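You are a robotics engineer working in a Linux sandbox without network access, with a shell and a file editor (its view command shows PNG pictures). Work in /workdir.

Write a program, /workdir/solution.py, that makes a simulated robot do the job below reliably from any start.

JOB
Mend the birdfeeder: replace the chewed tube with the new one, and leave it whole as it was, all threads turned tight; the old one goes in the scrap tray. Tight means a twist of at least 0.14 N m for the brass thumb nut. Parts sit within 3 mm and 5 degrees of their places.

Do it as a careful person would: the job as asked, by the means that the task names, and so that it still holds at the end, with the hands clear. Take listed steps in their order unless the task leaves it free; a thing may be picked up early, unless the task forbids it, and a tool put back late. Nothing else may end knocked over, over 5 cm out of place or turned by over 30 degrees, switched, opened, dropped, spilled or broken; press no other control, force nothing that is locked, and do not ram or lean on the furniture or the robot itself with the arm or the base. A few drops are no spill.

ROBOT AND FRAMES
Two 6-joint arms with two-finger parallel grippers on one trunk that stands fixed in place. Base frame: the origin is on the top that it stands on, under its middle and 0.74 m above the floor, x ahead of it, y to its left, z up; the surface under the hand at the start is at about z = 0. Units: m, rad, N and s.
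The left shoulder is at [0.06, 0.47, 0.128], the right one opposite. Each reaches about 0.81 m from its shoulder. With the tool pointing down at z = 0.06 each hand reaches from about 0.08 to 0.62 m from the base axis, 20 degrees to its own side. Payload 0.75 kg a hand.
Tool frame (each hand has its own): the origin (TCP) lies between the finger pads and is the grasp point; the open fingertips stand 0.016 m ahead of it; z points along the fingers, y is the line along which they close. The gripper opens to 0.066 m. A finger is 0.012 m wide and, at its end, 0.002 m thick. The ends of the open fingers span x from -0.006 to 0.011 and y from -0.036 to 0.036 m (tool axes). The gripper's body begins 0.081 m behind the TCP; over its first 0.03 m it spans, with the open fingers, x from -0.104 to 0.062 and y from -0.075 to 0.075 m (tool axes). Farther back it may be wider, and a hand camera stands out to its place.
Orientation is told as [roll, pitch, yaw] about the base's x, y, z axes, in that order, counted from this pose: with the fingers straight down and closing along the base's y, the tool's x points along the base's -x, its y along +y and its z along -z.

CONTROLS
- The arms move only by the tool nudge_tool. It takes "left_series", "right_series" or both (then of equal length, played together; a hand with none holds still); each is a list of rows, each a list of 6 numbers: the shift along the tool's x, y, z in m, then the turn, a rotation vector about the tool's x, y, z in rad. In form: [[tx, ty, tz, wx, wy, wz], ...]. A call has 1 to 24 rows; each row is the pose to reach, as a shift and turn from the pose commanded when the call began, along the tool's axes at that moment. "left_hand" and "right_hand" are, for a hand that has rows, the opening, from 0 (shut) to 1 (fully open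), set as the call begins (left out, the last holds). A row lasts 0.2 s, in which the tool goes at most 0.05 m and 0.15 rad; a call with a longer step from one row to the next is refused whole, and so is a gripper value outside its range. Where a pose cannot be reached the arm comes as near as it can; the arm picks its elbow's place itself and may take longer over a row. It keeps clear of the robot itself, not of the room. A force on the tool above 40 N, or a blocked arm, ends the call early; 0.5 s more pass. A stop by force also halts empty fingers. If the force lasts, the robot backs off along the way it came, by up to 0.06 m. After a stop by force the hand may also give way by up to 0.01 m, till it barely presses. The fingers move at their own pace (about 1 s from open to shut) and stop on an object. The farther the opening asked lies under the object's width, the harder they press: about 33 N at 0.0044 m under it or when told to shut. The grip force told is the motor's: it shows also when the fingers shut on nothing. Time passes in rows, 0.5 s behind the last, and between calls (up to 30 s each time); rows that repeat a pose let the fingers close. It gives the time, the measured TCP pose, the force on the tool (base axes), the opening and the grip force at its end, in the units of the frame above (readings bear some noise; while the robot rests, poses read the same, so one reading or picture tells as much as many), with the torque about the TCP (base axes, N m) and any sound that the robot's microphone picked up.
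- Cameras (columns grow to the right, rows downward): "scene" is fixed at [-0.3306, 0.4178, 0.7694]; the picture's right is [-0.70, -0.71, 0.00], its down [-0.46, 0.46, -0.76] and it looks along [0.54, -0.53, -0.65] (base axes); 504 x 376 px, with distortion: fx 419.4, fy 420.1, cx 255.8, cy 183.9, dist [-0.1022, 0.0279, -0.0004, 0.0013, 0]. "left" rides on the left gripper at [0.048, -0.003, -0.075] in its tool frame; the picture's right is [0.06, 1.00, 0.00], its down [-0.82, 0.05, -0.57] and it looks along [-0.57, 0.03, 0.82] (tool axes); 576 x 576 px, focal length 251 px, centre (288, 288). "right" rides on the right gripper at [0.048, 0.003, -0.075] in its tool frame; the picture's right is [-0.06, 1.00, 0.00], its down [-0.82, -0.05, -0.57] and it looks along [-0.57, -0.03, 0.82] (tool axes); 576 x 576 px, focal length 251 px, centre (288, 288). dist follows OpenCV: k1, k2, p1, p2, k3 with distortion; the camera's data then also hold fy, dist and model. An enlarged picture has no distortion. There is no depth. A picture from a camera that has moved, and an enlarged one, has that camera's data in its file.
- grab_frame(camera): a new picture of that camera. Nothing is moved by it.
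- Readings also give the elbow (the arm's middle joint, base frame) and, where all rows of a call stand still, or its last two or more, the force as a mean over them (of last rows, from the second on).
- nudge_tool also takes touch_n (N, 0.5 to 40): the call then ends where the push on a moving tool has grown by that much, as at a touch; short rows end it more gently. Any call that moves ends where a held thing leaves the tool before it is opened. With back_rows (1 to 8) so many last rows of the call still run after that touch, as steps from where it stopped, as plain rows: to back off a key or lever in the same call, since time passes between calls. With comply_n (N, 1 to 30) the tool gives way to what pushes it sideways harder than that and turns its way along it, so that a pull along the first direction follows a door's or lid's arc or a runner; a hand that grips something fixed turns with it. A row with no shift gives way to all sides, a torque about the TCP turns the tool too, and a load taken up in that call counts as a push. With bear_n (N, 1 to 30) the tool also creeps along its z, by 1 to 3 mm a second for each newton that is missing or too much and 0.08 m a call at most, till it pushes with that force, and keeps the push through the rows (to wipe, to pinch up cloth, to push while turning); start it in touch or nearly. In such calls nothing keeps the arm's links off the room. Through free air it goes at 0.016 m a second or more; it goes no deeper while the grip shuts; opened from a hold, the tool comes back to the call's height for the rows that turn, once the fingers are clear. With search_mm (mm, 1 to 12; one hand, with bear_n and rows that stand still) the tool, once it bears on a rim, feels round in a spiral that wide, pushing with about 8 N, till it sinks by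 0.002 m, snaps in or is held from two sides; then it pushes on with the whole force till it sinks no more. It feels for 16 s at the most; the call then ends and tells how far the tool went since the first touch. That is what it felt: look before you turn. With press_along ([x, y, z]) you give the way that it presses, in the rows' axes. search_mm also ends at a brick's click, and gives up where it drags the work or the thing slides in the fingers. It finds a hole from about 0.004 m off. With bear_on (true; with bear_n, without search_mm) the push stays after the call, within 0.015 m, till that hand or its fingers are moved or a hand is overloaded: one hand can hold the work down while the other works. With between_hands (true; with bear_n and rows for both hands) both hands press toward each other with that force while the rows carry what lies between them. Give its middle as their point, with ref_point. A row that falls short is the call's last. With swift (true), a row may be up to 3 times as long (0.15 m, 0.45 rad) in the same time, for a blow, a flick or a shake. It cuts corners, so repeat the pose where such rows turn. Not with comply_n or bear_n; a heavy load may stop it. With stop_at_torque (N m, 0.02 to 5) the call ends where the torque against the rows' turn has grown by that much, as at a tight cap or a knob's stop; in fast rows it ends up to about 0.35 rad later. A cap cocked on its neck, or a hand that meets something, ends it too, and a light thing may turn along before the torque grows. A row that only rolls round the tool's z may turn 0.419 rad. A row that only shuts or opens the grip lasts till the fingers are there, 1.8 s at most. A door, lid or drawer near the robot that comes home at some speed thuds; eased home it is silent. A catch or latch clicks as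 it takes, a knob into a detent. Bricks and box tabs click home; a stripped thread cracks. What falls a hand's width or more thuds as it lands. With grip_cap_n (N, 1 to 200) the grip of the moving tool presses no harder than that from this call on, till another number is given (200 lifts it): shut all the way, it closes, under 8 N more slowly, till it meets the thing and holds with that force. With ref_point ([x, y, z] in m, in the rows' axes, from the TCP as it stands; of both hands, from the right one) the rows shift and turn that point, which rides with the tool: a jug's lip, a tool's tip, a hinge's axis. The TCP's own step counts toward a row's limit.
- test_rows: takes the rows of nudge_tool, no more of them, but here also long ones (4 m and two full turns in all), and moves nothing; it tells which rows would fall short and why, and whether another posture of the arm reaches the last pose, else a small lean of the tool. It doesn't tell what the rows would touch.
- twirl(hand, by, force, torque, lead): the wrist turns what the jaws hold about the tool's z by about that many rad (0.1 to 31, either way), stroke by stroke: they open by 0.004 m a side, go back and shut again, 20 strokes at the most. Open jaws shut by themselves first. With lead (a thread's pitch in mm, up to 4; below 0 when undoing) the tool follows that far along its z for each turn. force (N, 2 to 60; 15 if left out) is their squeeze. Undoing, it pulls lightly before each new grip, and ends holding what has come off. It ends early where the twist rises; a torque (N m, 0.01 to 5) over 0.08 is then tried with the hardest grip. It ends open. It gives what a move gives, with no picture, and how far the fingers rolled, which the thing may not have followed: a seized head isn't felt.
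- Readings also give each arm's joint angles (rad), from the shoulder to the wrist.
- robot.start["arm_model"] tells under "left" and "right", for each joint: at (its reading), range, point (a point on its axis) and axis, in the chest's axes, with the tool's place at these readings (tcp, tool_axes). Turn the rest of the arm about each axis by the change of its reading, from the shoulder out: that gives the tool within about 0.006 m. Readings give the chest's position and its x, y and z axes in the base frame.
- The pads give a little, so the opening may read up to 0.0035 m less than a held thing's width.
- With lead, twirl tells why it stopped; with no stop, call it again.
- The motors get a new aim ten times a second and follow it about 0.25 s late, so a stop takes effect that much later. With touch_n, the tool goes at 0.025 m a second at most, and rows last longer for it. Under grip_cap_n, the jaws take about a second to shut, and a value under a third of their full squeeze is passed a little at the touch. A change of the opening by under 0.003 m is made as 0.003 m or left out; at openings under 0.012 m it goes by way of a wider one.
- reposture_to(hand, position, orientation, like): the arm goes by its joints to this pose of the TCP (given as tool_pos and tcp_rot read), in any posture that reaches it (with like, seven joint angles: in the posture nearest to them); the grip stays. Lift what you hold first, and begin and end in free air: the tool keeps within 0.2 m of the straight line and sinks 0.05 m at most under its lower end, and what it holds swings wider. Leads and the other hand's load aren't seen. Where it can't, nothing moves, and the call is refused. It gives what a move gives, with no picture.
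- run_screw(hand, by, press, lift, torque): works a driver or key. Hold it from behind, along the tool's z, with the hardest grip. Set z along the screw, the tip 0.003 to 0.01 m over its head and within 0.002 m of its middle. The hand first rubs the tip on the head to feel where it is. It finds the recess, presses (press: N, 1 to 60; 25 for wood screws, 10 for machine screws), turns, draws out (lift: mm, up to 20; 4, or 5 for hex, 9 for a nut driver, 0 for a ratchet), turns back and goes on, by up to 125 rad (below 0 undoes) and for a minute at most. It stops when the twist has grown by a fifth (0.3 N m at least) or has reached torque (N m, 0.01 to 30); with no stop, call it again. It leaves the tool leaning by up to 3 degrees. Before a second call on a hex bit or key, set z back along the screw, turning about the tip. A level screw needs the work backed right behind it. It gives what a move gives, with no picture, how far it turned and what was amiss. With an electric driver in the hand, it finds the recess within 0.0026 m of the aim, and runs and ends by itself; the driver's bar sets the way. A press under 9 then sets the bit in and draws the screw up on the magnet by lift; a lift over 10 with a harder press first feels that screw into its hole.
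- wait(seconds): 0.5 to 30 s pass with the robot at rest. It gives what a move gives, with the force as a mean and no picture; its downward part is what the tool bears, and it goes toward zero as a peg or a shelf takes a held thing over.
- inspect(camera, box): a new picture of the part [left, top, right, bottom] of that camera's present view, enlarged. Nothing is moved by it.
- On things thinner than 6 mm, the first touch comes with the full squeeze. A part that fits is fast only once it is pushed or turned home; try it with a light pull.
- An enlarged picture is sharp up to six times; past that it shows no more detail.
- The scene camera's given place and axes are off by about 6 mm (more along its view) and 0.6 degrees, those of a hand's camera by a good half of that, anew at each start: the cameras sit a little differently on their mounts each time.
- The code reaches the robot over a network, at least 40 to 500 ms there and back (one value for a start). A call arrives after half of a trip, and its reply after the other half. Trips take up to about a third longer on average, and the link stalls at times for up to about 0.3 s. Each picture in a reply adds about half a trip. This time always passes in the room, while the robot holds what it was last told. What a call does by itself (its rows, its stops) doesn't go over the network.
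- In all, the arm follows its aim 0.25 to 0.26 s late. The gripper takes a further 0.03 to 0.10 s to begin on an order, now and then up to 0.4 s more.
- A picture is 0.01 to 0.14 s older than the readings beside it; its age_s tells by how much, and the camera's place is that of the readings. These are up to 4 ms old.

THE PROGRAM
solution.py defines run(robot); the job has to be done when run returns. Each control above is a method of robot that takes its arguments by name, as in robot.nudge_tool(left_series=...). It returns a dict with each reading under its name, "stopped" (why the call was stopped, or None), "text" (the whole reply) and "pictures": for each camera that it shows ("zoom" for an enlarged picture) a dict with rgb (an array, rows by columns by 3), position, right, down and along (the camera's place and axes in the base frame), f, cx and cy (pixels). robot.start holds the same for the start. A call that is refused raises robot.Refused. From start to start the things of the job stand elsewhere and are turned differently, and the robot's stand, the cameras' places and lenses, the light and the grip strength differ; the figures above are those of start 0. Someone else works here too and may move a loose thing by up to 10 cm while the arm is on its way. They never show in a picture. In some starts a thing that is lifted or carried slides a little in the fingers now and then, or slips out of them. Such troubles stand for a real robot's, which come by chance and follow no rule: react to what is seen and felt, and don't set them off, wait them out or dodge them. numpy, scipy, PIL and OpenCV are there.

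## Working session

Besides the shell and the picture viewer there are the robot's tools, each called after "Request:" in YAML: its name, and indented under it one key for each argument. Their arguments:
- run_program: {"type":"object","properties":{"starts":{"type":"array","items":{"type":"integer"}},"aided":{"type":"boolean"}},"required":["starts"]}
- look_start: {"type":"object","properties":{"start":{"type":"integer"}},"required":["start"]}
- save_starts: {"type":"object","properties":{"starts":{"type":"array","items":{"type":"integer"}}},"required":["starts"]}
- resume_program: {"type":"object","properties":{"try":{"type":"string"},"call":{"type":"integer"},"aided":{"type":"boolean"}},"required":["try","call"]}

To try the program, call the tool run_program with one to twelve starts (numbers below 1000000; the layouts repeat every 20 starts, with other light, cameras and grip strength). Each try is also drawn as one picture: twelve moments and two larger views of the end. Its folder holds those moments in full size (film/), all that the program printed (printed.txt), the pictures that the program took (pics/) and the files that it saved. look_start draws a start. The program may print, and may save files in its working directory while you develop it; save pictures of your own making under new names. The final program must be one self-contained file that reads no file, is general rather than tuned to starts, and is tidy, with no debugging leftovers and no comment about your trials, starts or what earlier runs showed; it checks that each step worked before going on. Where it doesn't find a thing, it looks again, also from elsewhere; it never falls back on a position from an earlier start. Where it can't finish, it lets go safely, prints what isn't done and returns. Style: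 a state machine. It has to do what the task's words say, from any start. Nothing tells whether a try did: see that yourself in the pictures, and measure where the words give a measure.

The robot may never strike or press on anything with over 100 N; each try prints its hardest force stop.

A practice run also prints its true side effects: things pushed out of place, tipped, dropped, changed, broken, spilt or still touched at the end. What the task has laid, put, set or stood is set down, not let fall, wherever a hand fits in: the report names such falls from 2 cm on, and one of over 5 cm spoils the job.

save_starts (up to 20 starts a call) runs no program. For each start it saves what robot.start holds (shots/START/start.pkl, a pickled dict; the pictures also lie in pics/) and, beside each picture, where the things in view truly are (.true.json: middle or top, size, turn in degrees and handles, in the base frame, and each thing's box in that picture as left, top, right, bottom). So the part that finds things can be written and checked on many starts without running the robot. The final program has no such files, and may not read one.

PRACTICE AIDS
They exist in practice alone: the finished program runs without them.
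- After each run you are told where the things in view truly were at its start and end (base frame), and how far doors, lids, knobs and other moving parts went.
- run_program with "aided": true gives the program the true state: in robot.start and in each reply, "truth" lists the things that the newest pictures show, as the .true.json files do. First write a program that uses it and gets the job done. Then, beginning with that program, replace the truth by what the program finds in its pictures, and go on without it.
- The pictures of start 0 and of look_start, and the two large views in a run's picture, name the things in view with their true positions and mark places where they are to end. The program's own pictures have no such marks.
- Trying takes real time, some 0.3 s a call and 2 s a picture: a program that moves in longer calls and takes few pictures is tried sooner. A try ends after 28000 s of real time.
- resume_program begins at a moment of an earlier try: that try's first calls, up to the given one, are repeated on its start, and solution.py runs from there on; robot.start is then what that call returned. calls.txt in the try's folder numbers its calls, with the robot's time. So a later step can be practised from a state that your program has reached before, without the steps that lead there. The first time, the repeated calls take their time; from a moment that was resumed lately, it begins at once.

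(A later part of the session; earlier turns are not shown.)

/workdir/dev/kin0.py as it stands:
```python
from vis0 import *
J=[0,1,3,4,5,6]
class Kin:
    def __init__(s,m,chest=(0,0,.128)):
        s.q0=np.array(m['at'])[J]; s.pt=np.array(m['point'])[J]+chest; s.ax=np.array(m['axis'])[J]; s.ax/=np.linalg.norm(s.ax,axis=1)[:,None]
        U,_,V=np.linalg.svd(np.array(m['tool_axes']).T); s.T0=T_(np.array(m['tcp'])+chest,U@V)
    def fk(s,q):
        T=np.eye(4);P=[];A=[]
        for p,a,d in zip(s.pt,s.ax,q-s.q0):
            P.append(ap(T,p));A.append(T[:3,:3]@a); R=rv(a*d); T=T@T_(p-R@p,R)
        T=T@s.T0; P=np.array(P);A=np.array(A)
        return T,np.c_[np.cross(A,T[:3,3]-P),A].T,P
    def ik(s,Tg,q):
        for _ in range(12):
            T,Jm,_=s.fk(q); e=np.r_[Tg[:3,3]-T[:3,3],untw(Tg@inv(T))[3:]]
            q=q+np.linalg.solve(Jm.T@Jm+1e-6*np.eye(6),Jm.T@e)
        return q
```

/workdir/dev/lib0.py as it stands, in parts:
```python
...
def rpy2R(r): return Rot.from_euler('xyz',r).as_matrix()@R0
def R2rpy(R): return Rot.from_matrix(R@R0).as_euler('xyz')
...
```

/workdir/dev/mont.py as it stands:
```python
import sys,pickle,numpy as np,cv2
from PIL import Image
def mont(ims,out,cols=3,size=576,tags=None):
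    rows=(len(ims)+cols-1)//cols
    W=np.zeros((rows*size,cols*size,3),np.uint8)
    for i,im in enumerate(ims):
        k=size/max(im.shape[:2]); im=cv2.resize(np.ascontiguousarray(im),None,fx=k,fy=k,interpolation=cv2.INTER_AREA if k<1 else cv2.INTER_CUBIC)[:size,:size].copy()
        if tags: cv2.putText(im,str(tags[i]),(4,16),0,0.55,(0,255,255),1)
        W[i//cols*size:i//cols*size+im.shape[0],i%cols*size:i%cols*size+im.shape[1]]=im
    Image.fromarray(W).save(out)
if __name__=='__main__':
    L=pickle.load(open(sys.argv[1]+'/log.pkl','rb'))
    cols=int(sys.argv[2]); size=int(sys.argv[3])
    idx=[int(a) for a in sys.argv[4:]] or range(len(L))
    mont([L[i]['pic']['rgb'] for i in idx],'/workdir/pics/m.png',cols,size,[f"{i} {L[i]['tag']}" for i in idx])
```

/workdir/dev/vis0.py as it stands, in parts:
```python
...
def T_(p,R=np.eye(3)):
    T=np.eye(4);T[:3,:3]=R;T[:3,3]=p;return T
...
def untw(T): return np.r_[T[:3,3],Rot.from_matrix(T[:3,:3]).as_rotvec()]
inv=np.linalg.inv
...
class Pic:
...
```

Request:
run_program:
  starts: [0,2,3]
  aided: true

```text
start 0: the program ran to its end; ended at 232 s after 173 calls; force stops 0; side effects: none; picture: runs/005_start0/film.png
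truly, at the start (base frame, m): new tube middle [0.173, 0.26, 0.06], turned -116.0 degrees; feeder roof middle [0.15, 0.03, 0.142], turned -90.0 degrees; brass thumb nut middle [0.15, 0.03, 0.184], turned -90.0 degrees; chewed tube middle [0.15, 0.03, 0.066], turned -90.0 degrees; scrap top [0.15, -0.24, 0.004], turned -90.0 degrees; bird seed carton middle [0.53, 0.4, 0.095], turned -78.0 degrees; feeder dish middle [0.15, 0.03, 0.086], turned -90.0 degrees; feeder leaflet middle [0.462, -0.042, 0.133], turned -73.0 degrees; scrap tray middle [0.15, -0.24, 0.02], turned -90.0 degrees
truly, at the end (base frame, m): new tube middle [0.173, 0.26, 0.06], turned -116.0 degrees; feeder roof middle [0.15, 0.03, 0.142], turned -90.0 degrees; brass thumb nut middle [0.15, 0.03, 0.184], turned -90.0 degrees; chewed tube middle [0.15, 0.03, 0.066], turned -90.0 degrees; scrap top [0.15, -0.24, 0.004], turned -90.0 degrees; scrap tray middle [0.15, -0.24, 0.02], turned -90.0 degrees; bird seed carton middle [0.53, 0.4, 0.095], turned -78.0 degrees; feeder leaflet middle [0.462, -0.042, 0.133], turned -73.0 degrees; feeder dish middle [0.15, 0.03, 0.086], turned -90.0 degrees
oint angles: [0.646, -0.375, 0.0, 1.71, -0.009, 1.812, 0.045]
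right_elbow: [0.0158, -0.5031, 0.4291]
chest position: [-0.0, -0.0, 0.128]
chest axes: [[1.0, 0.0, 0.0], [0.0, 1.0, 0.0], [0.0, 0.0, 1.0]]
 left t 89.7 p [0.15, 0.1167, 0.2499] cmd [0.15 0.12 0.26] rot [-0.002, -0.466, -1.298] F [0.8, -7.1, 2.7] T [0.16, 0.01, 0.01] gap 0.0659 0.0 q [1.326, -0.279, 0.0, 1.864, -0.012, 1.091, 0.03] None
joint angles: [1.326, -0.276, 0.0, 1.859, -0.01, 1.094, 0.028]
right_elbow: [0.0539, -0.4941, 0.433]
chest position: [-0.0, -0.0, 0.128]
chest axes: [[1.0, 0.0, 0.0], [0.0, 1.0, 0.0], [0.0, 0.0, 1.0]]
 right t 202.6 p [0.15, -0.1164, 0.2502] cmd [ 0.15 -0.12  0.26] rot [0.003, -0.462, 1.299] F [1.5, 7.1, 3.7] T [-0.18, 0.01, 0.0] gap 0.0659 0.0 q [1.326, -0.276, 0.0, 1.859, -0.01, 1.094, 0.028] None
{'stopped': None, 'text': 'right hand would fall short: row 1, 2 (row 1: joint 5 at its end (1 is at the shoulder); short by 0.091 m and 0.0 rad; no clear posture reaches the last pose from here)', 'right hand would fall short': 'row 1, 2 (row 1: joint 5 at its end (1 is at the shoulder); short by 0.091 m and 0.0 rad; no clear posture reaches the last pose from here)', 'truth': [{'name': 'new tube', 'centre': [0.173, 0.26, 0.06], 'size': [0.122, 0.056, 0.12], 'yaw': -116.0, 'tilt': 0, 'foot_top_z': [0.0, 0.12]}, {'name': 'feeder roof', 'centre': [0.15, 0.03, 0.142], 'size': [0.13, 0.13, 0.046], 'yaw': -90.0, 'tilt': 0, 'foot_top_z': [0.119, 0.165]}, {'name': 'brass thumb nut', 'centre': [0.15, 0.03, 0.184], 'size': [0.026, 0.026, 0.038], 'yaw': -90.0, 'tilt': 0, 'foot_top_z': [0.165, 0.203]}, {'name': 'chewed tube', 'centre': [0.15, 0.03, 0.066], 'size': [0.122, 0.056, 0.12], 'yaw': -90.0, 'tilt': 0, 'foot_top_z': [0.006, 0.126]}, {'name': 'scrap', 'top': [0.15, -0.24, 0.004], 'size': [0.164, 0.174], 'yaw': -90.0}, {'name': 'scrap tray', 'centre':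 [0.15, -0.24, 0.02], 'size': [0.17, 0.18, 0.04], 'yaw': -90.0, 'tilt': 0, 'foot_top_z': [0.0, 0.04]}, {'name': 'bird seed carton', 'centre': [0.53, 0.4, 0.095], 'size': [0.13, 0.07, 0.19], 'yaw': -78.0, 'tilt': 0, 'foot_top_z': [0.0, 0.19]}, {'name': 'feeder leaflet', 'centre': [0.462, -0.042, 0.133], 'size': [0.42, 0.193, 0.265], 'yaw': -73.0, 'tilt': 0, 'foot_top_z': [0.0, 0.265]}, {'name': 'feeder dish', 'centre': [0.15, 0.03, 0.086], 'size': [0.156, 0.156, 0.171], 'yaw': -90.0, 'tilt': 0, 'foot_top_z': [0.0, 0.171]}], 'pictures': {}}
real 180.10112190246582

start 2: the program ran to its end; ended at 181 s after 173 calls; force stops 0; side effects: none; picture: runs/005_start2/film.png
truly, at the start (base frame, m): new tube middle [0.132, 0.183, 0.06], turned -172.0 degrees; feeder roof middle [0.15, 0.03, 0.142], turned -90.0 degrees; brass thumb nut middle [0.15, 0.03, 0.184], turned -90.0 degrees; chewed tube middle [0.15, 0.03, 0.066], turned -90.0 degrees; scrap top [0.15, -0.24, 0.004], turned -90.0 degrees; feeder leaflet middle [0.469, 0.068, 0.133], turned -81.0 degrees; feeder dish middle [0.15, 0.03, 0.086], turned -90.0 degrees; scrap tray middle [0.15, -0.24, 0.02], turned -90.0 degrees; bird seed carton middle [0.53, 0.4, 0.095], turned -78.0 degrees
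truly, at the end (base frame, m): new tube middle [0.132, 0.183, 0.06], turned -172.0 degrees; feeder roof middle [0.15, 0.03, 0.142], turned -90.0 degrees; brass thumb nut middle [0.15, 0.03, 0.184], turned -90.0 degrees; chewed tube middle [0.15, 0.03, 0.066], turned -90.0 degrees; scrap top [0.15, -0.24, 0.004], turned -90.0 degrees; scrap tray middle [0.15, -0.24, 0.02], turned -90.0 degrees; bird seed carton middle [0.53, 0.4, 0.095], turned -78.0 degrees; feeder leaflet middle [0.469, 0.068, 0.133], turned -81.0 degrees; feeder dish middle [0.15, 0.03, 0.086], turned -90.0 degrees
oint angles: [0.62, -0.389, 0.0, 1.717, 0.01, 1.808, 0.021]
right_elbow: [0.0122, -0.504, 0.4281]
chest position: [0.0, -0.0001, 0.1279]
chest axes: [[1.0, 0.0, 0.0], [0.0, 1.0, 0.0], [0.0, 0.0, 1.0]]
 left t 70.5 p [0.1499, 0.1165, 0.2497] cmd [0.15 0.12 0.26] rot [0.003, -0.466, -1.304] F [2.1, -7.2, 3.6] T [0.18, 0.06, -0.01] gap 0.0659 0.1 q [1.33, -0.278, 0.0, 1.864, -0.017, 1.089, 0.03] None
t angles: [1.33, -0.281, 0.0, 1.866, -0.016, 1.087, 0.035]
right_elbow: [0.0539, -0.4949, 0.4328]
chest position: [0.0, -0.0001, 0.1279]
chest axes: [[1.0, 0.0, 0.0], [0.0, 1.0, 0.0], [0.0, 0.0, 1.0]]
 right t 158.1 p [0.1494, -0.1168, 0.25] cmd [ 0.15 -0.12  0.26] rot [0.0, -0.47, 1.298] F [1.0, 7.0, 3.8] T [-0.16, 0.1, -0.02] gap 0.0659 0.0 q [1.33, -0.281, 0.0, 1.866, -0.016, 1.087, 0.035] None
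{'stopped': None, 'text': 'right hand would fall short: row 1, 2 (row 1: joint 5 at its end (1 is at the shoulder); short by 0.091 m and 0.0 rad; no clear posture reaches the last pose from here)', 'right hand would fall short': 'row 1, 2 (row 1: joint 5 at its end (1 is at the shoulder); short by 0.091 m and 0.0 rad; no clear posture reaches the last pose from here)', 'truth': [{'name': 'new tube', 'centre': [0.132, 0.183, 0.06], 'size': [0.122, 0.056, 0.12], 'yaw': -172.0, 'tilt': 0, 'foot_top_z': [0.0, 0.12]}, {'name': 'feeder roof', 'centre': [0.15, 0.03, 0.142], 'size': [0.13, 0.13, 0.046], 'yaw': -90.0, 'tilt': 0, 'foot_top_z': [0.119, 0.165]}, {'name': 'brass thumb nut', 'centre': [0.15, 0.03, 0.184], 'size': [0.026, 0.026, 0.038], 'yaw': -90.0, 'tilt': 0, 'foot_top_z': [0.165, 0.203]}, {'name': 'chewed tube', 'centre': [0.15, 0.03, 0.066], 'size': [0.122, 0.056, 0.12], 'yaw': -90.0, 'tilt': 0, 'foot_top_z': [0.006, 0.126]}, {'name': 'scrap', 'top': [0.15, -0.24, 0.004], 'size': [0.164, 0.174], 'yaw': -90.0}, {'name': 'scrap tray', 'centre': [0.15, -0.24, 0.02], 'size': [0.17, 0.18, 0.04], 'yaw': -90.0, 'tilt': 0, 'foot_top_z': [0.0, 0.04]}, {'name': 'bird seed carton', 'centre': [0.53, 0.4, 0.095], 'size': [0.13, 0.07, 0.19], 'yaw': -78.0, 'tilt': 0, 'foot_top_z': [0.0, 0.19]}, {'name': 'feeder leaflet', 'centre': [0.469, 0.068, 0.133], 'size': [0.42, 0.193, 0.265], 'yaw': -81.0, 'tilt': 0, 'foot_top_z': [0.0, 0.265]}, {'name': 'feeder dish', 'centre': [0.15, 0.03, 0.086], 'size': [0.156, 0.156, 0.171], 'yaw': -90.0, 'tilt': 0, 'foot_top_z': [0.0, 0.171]}], 'pictures': {}}
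real 148.3405213356018

start 3: the program ran to its end; ended at 179 s after 173 calls; force stops 0; side effects: none; picture: runs/005_start3/film.png
truly, at the start (base frame, m): new tube middle [0.252, 0.225, 0.06], turned 147.0 degrees; feeder roof middle [0.15, 0.03, 0.142], turned -90.0 degrees; brass thumb nut middle [0.15, 0.03, 0.184], turned -90.0 degrees; chewed tube middle [0.15, 0.03, 0.066], turned -90.0 degrees; scrap top [0.15, -0.24, 0.004], turned -90.0 degrees; feeder leaflet middle [0.454, -0.069, 0.133], turned -87.0 degrees; feeder dish middle [0.15, 0.03, 0.086], turned -90.0 degrees; scrap tray middle [0.15, -0.24, 0.02], turned -90.0 degrees; bird seed carton middle [0.53, 0.4, 0.095], turned -78.0 degrees
truly, at the end (base frame, m): new tube middle [0.252, 0.225, 0.06], turned 147.0 degrees; feeder roof middle [0.15, 0.03, 0.142], turned -90.0 degrees; brass thumb nut middle [0.15, 0.03, 0.184], turned -90.0 degrees; chewed tube middle [0.15, 0.03, 0.066], turned -90.0 degrees; scrap top [0.15, -0.24, 0.004], turned -90.0 degrees; scrap tray middle [0.15, -0.24, 0.02], turned -90.0 degrees; bird seed carton middle [0.53, 0.4, 0.095], turned -78.0 degrees; feeder leaflet middle [0.454, -0.069, 0.133], turned -87.0 degrees; feeder dish middle [0.15, 0.03, 0.086], turned -90.0 degrees
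t_joint angles: [0.628, -0.386, 0.0, 1.719, 0.01, 1.801, 0.035]
right_elbow: [0.0128, -0.5041, 0.428]
chest position: [-0.0, 0.0, 0.128]
chest axes: [[1.0, 0.0, 0.0], [0.0, 1.0, 0.0], [0.0, 0.0, 1.0]]
 left t 69.8 p [0.1506, 0.1167, 0.2499] cmd [0.15 0.12 0.26] rot [0.004, -0.468, -1.302] F [2.5, -5.9, 4.5] T [0.17, 0.1, -0.01] gap 0.0659 0.0 q [1.328, -0.279, 0.0, 1.864, -0.016, 1.089, 0.03] None
joint angles: [1.326, -0.278, 0.0, 1.861, -0.012, 1.096, 0.03]
right_elbow: [0.0538, -0.4939, 0.4329]
chest position: [-0.0, 0.0, 0.128]
chest axes: [[1.0, 0.0, 0.0], [0.0, 1.0, 0.0], [0.0, 0.0, 1.0]]
 right t 156.9 p [0.1502, -0.1171, 0.2509] cmd [ 0.15 -0.12  0.26] rot [0.002, -0.464, 1.3] F [1.3, 6.7, 3.4] T [-0.23, 0.02, -0.02] gap 0.0659 0.0 q [1.326, -0.278, 0.0, 1.861, -0.012, 1.096, 0.03] None
{'stopped': None, 'text': 'right hand would fall short: row 1, 2 (row 1: joint 5 at its end (1 is at the shoulder); short by 0.091 m and 0.0 rad; no clear posture reaches the last pose from here)', 'right hand would fall short': 'row 1, 2 (row 1: joint 5 at its end (1 is at the shoulder); short by 0.091 m and 0.0 rad; no clear posture reaches the last pose from here)', 'truth': [{'name': 'new tube', 'centre': [0.252, 0.225, 0.06], 'size': [0.122, 0.056, 0.12], 'yaw': 147.0, 'tilt': 0, 'foot_top_z': [0.0, 0.12]}, {'name': 'feeder roof', 'centre': [0.15, 0.03, 0.142], 'size': [0.13, 0.13, 0.046], 'yaw': -90.0, 'tilt': 0, 'foot_top_z': [0.119, 0.165]}, {'name': 'brass thumb nut', 'centre': [0.15, 0.03, 0.184], 'size': [0.026, 0.026, 0.038], 'yaw': -90.0, 'tilt': 0, 'foot_top_z': [0.165, 0.203]}, {'name': 'chewed tube', 'centre': [0.15, 0.03, 0.066], 'size': [0.122, 0.056, 0.12], 'yaw': -90.0, 'tilt': 0, 'foot_top_z': [0.006, 0.126]}, {'name': 'scrap', 'top': [0.15, -0.24, 0.004], 'size':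 [0.164, 0.174], 'yaw': -90.0}, {'name': 'scrap tray', 'centre': [0.15, -0.24, 0.02], 'size': [0.17, 0.18, 0.04], 'yaw': -90.0, 'tilt': 0, 'foot_top_z': [0.0, 0.04]}, {'name': 'bird seed carton', 'centre': [0.53, 0.4, 0.095], 'size': [0.13, 0.07, 0.19], 'yaw': -78.0, 'tilt': 0, 'foot_top_z': [0.0, 0.19]}, {'name': 'feeder leaflet', 'centre': [0.454, -0.069, 0.133], 'size': [0.42, 0.193, 0.265], 'yaw': -87.0, 'tilt': 0, 'foot_top_z': [0.0, 0.265]}, {'name': 'feeder dish', 'centre': [0.15, 0.03, 0.086], 'size': [0.156, 0.156, 0.171], 'yaw': -90.0, 'tilt': 0, 'foot_top_z': [0.0, 0.171]}], 'pictures': {}}
real 146.22250413894653
```

```bash
cd /workdir/dev; python3 -c "import matplotlib" ; cat > plot.py <<'EOF'
import numpy as np,cv2
def scat(x,y,c=None,title='',size=450):
    im=np.full((size,size,3),255,np.uint8); x=np.array(x);y=np.array(y)
    lx,hx,ly,hy=x.min(),x.max()+1e-9,y.min(),y.max()+1e-9
    X=lambda v:int(40+(size-50)*(v-lx)/(hx-lx)); Y=lambda v:int(size-25-(size-50)*(v-ly)/(hy-ly))
    def ticks(l,h):
        s=10**np.floor(np.log10((h-l)/2)); s*=1 if (h-l)/s<8 else 2 if (h-l)/s<16 else 5
        return np.arange(np.ceil(l/s)*s,h,s)
    for t in ticks(lx,hx): cv2.line(im,(X(t),20),(X(t),size-20),(220,220,220)); cv2.putText(im,'%.3g'%round(t,8),(X(t)-10,size-6),0,.4,(0,0,0))
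    for t in ticks(ly,hy): cv2.line(im,(35,Y(t)),(size,Y(t)),(220,220,220)); cv2.putText(im,'%.3g'%round(t,8),(0,Y(t)+4),0,.4,(0,0,0))
    C=[(220,0,0),(0,150,0),(0,0,220),(200,150,0),(150,150,150),(200,0,200)]
    for i,(a,b) in enumerate(zip(x,y)): cv2.circle(im,(X(a),Y(b)),2,C[0 if c is None else int(c[i])],-1)
    cv2.putText(im,title,(50,14),0,.5,(0,0,0)); return im
EOF
cat > db2.py <<'EOF'
from kin0 import *
from plot import scat
from mont import mont
R=[]
for si,s in enumerate((0,2,3)):
    st=pickle.load(open(f'../shots/{s}/start.pkl','rb')); qp=None
    for h,kind,Tc,o in pickle.load(open(f'../runs/005_start{s}/out.pkl','rb')):
        K=Kin(st['arm_model'][h]); q=K.ik(T_(o[h+'_tool_pos'],rpy2R(o[h+'_tcp_rot'])),np.array(o[h+'_joint angles'])[J]); qc=K.ik(Tc,q)
        T,Jm,P=K.fk(q); tau=Jm.T@np.r_[o[h+'_force'],o[h+'_ft_torque']]
        if qp is not None: R.append(dict(s=si,kind=kind,q=q,qc=qc,dq=q-qp,dc=qc-qcp,tau=tau,reach=np.hypot(*(P[4]-P[1])[:2]),h=h))
        qp=q;qcp=qc
pickle.dump(R,open('db2.pkl','wb'))
g=lambda k:np.array([r[k] for r in R])
e=1e3*(g('q')-g('qc'));dq=1e3*g('dq');w=g('kind')=='wait'; grp=np.digitize(g('reach'),[.31,.41])
print('wait drift',np.abs(dq[w]).mean(0))
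ims=[scat(dq[~w,j].clip(-30,30),e[~w,j].clip(-40,45),grp[~w],f'j{j} e vs dq') for j in range(6)]+[scat(e[:,j].clip(-40,45),g('tau')[:,j],grp,f'j{j} tau vs e') for j in range(6)]
mont(ims,'../pics/m.png',4,450)
EOF
python3 db2.py
```

```text
wait drift [0.9088 1.17   2.1407 1.2205 1.4231 1.3505]Traceback (most recent call last):
  File "<string>", line 1, in <module>
    import matplotlib
ModuleNotFoundError: No module named 'matplotlib'
```

View /workdir/pics/m.png

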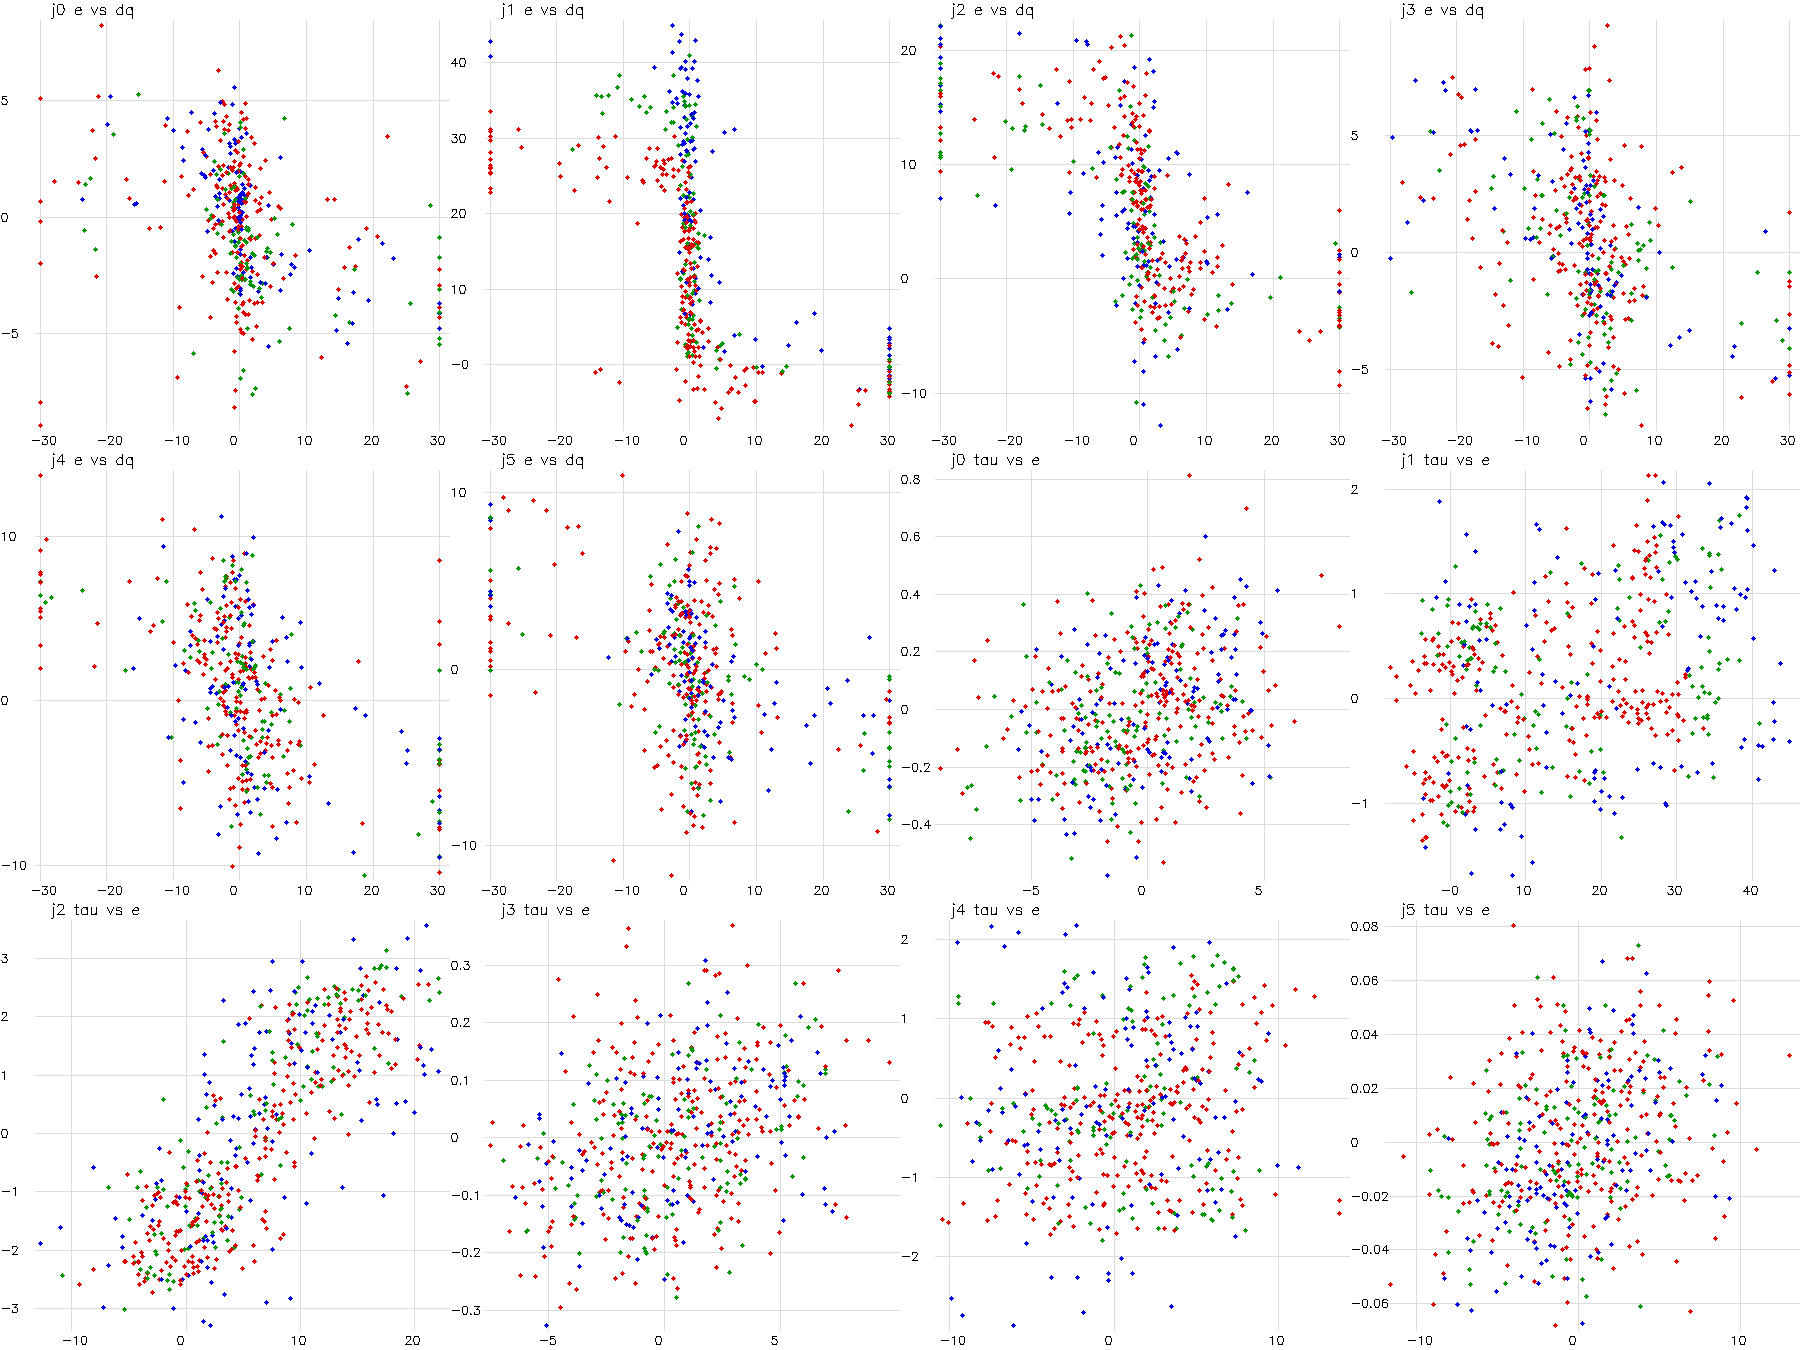

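```bash
cd /workdir/dev; cat > db3.py <<'EOF'
from kin0 import *
O=pickle.load(open('../runs/005_start2/out.pkl','rb'))
for a,b in list(zip(O,O[1:]))[:70]:
    if b[1]=='wait':
        h=a[0]; print(*[(1e3*(np.array(b[3][h+k])-a[3][h+k])).round(1) for k in('_tool_pos','_tcp_rot','_joint angles')])
for h in('left','right'):
    A=[];Bm=[];C=[]
    for s in range(20):
        st=pickle.load(open(f'../shots/{s}/start.pkl','rb'));K=Kin(st['arm_model'][h]); c=Pic(st['pictures'][h]).T
        A.append(untw(inv(T_(st[h+'_tool_pos'],rpy2R(st[h+'_tcp_rot'])))@c));Bm.append(untw(inv(K.T0)@c))
        T=K.fk(np.array([0,0,np.pi/2,0,np.pi/2,0]))[0]; C.append(np.r_[T[:3,3],R2rpy(T[:3,:3])])
    for X in (A,Bm,C): print(h,1e3*np.mean(X,0),1e3*np.std(X,0))
L=pickle.load(open('../runs/004_start0/log.pkl','rb'))
for i in (0,1,2,3,56,57,58,59): print(L[i]['pic']['position'],L[i]['pic']['along'],L[i]['read'][L[i]['cam']+'_tool_pos'],L[i]['read'][L[i]['cam']+'_tcp_rot'])
R=pickle.load(open('db2.pkl','rb'));g=lambda k:np.array([r[k] for r in R])
e=1e3*(g('q')-g('qc'));dq=1e3*g('dq');dc=1e3*g('dc')
for j in range(6):
    for sg in(1,-1):
        k=(sg*dq[:,j]>6)&(sg*dc[:,j]>0); p=np.polyfit(g('reach')[k]-.35,e[k,j],1); print(j,sg,k.sum(),p.round(1),(e[k,j]-np.polyval(p,g('reach')[k]-.35)).std().round(1))
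EOF
python3 db3.py
```

```text
[-0.1  0.4 -0.3] [2. 0. 0.] [ 0.  0.  0.  2. -1.  0.  0.]
[ 0.5 -0.9  0. ] [0. 0. 0.] [ 0.  3.  0. -2.  0. -2. -1.]
[0.3 1.1 0. ] [0. 0. 1.] [-3.  0.  0.  2.  0.  0.  0.]
[-0.5 -0.6  0. ] [ 1.  0. -2.] [ 4.  0.  0. -2.  0.  2.  0.]
[-0.3  0.   0.9] [ 0. -4.  0.] [ 0.  0.  0. -1.  0.  2.  0.]
[ 0.3  0.5 -1.2] [-4.  4.  4.] [-1.  2.  0.  3.  5.  0.  0.]
[ 0.1 -0.5  0.5] [-2. -2.  0.] [ 0.  0.  0. -2.  0. -2.  0.]
[-0.1 -0.5  0.5] [ 2. -2. -1.] [ 1.  0.  0. -2. -2.  0.  0.]
[-0.2 -0.5  1. ] [ 0. -4.  0.] [ 2.  0.  0. -4.  0.  0.  0.]
[-0.1  0.  -0.5] [0. 0. 0.] [0. 0. 0. 0. 0. 2. 0.]
[ 0.1 -0.1 -1.1] [-2.  0.  3.] [-2.  0.  0.  5.  2. -4.  1.]
[ 0.1  0.8 -0.4] [0. 2. 2.] [-2. -2.  0.  3.  0.  0. -2.]
[0.1 0.2 1.5] [-1. -2.  0.] [ 0.  0.  0. -3. -2.  2. -2.]
[-0.3  0.1 -0.5] [-2.  2.  1.] [0. 2. 0. 2. 2. 0. 0.]
left [  47.8397   -2.8028  -74.3286 -489.1908 -461.8909 1459.9895] [0.3657 0.3045 0.1186 1.0693 1.0341 1.2611]
left [  47.8198   -2.9043  -74.3271 -489.5357 -461.7875 1460.0879] [0.3445 0.3064 0.1207 1.0754 1.0403 1.0666]
left [419.6047 470.0121 228.2917   0.0212  -0.7734   0.7869] [0.0415 0.0387 0.0417 0.0484 0.0662 0.0719]
right [  48.0775    2.7343  -74.8833 -468.3514 -498.0172 1574.6752] [0.9242 0.9847 0.1667 1.1614 1.2822 1.0819]
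right [  48.0761    2.6753  -74.8852 -468.3725 -498.0911 1574.7886] [0.9666 1.0054 0.1114 1.1354 1.1453 1.021 ]
right [ 419.6222 -470.0035  228.2866    0.0117   -0.784    -0.8236] [0.0631 0.0357 0.0398 0.059  0.0903 0.079 ]
[0.2105 0.3547 0.3725] [ 0.4868 -0.2961 -0.8218] [0.2519, 0.3298, 0.2978] [-0.004, 0.007, -0.6]
[0.2107 0.3554 0.3725] [ 0.4865 -0.2967 -0.8218] [0.2519, 0.3303, 0.2977] [-0.005, 0.005, -0.599]
[0.2101 0.3555 0.3729] [ 0.4849 -0.296  -0.823 ] [0.251, 0.331, 0.298] [-0.005, 0.009, -0.599]
[0.2101 0.3554 0.3727] [ 0.4871 -0.2972 -0.8212] [0.2512, 0.3307, 0.2981] [-0.005, 0.005, -0.597]
[ 0.1134 -0.1905  0.1246] [ 0.2304  0.907  -0.3524] [0.1321, -0.1112, 0.0908] [-0.017, -0.599, 1.375]
[ 0.1134 -0.1907  0.1244] [ 0.2303  0.9069 -0.3528] [0.1321, -0.1112, 0.0908] [-0.017, -0.599, 1.375]
[ 0.1133 -0.1908  0.1243] [ 0.2302  0.9067 -0.3532] [0.1321, -0.1112, 0.0908] [-0.017, -0.599, 1.375]
[ 0.1133 -0.1909  0.1241] [ 0.2301  0.9066 -0.3535] [0.1321, -0.1112, 0.0908] [-0.017, -0.599, 1.375]
0 1 53 [-2.8 -2.6] 2.4
0 -1 42 [13.8  1.3] 3.5
1 1 61 [24.6 -0.7] 2.1
1 -1 52 [102.6  33.3] 6.9
2 1 73 [9.9 0.2] 3.6
2 -1 69 [ 3.4 14.9] 4.1
3 1 53 [-5.6 -1.6] 2.8
3 -1 72 [11.7  2.3] 2.9
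4 1 70 [ 1. -3.] 4.1
4 -1 59 [-16.1   4.1] 3.8
5 1 66 [-3.6 -2.6] 3.0
5 -1 52 [10.7  3.5] 4.2
```

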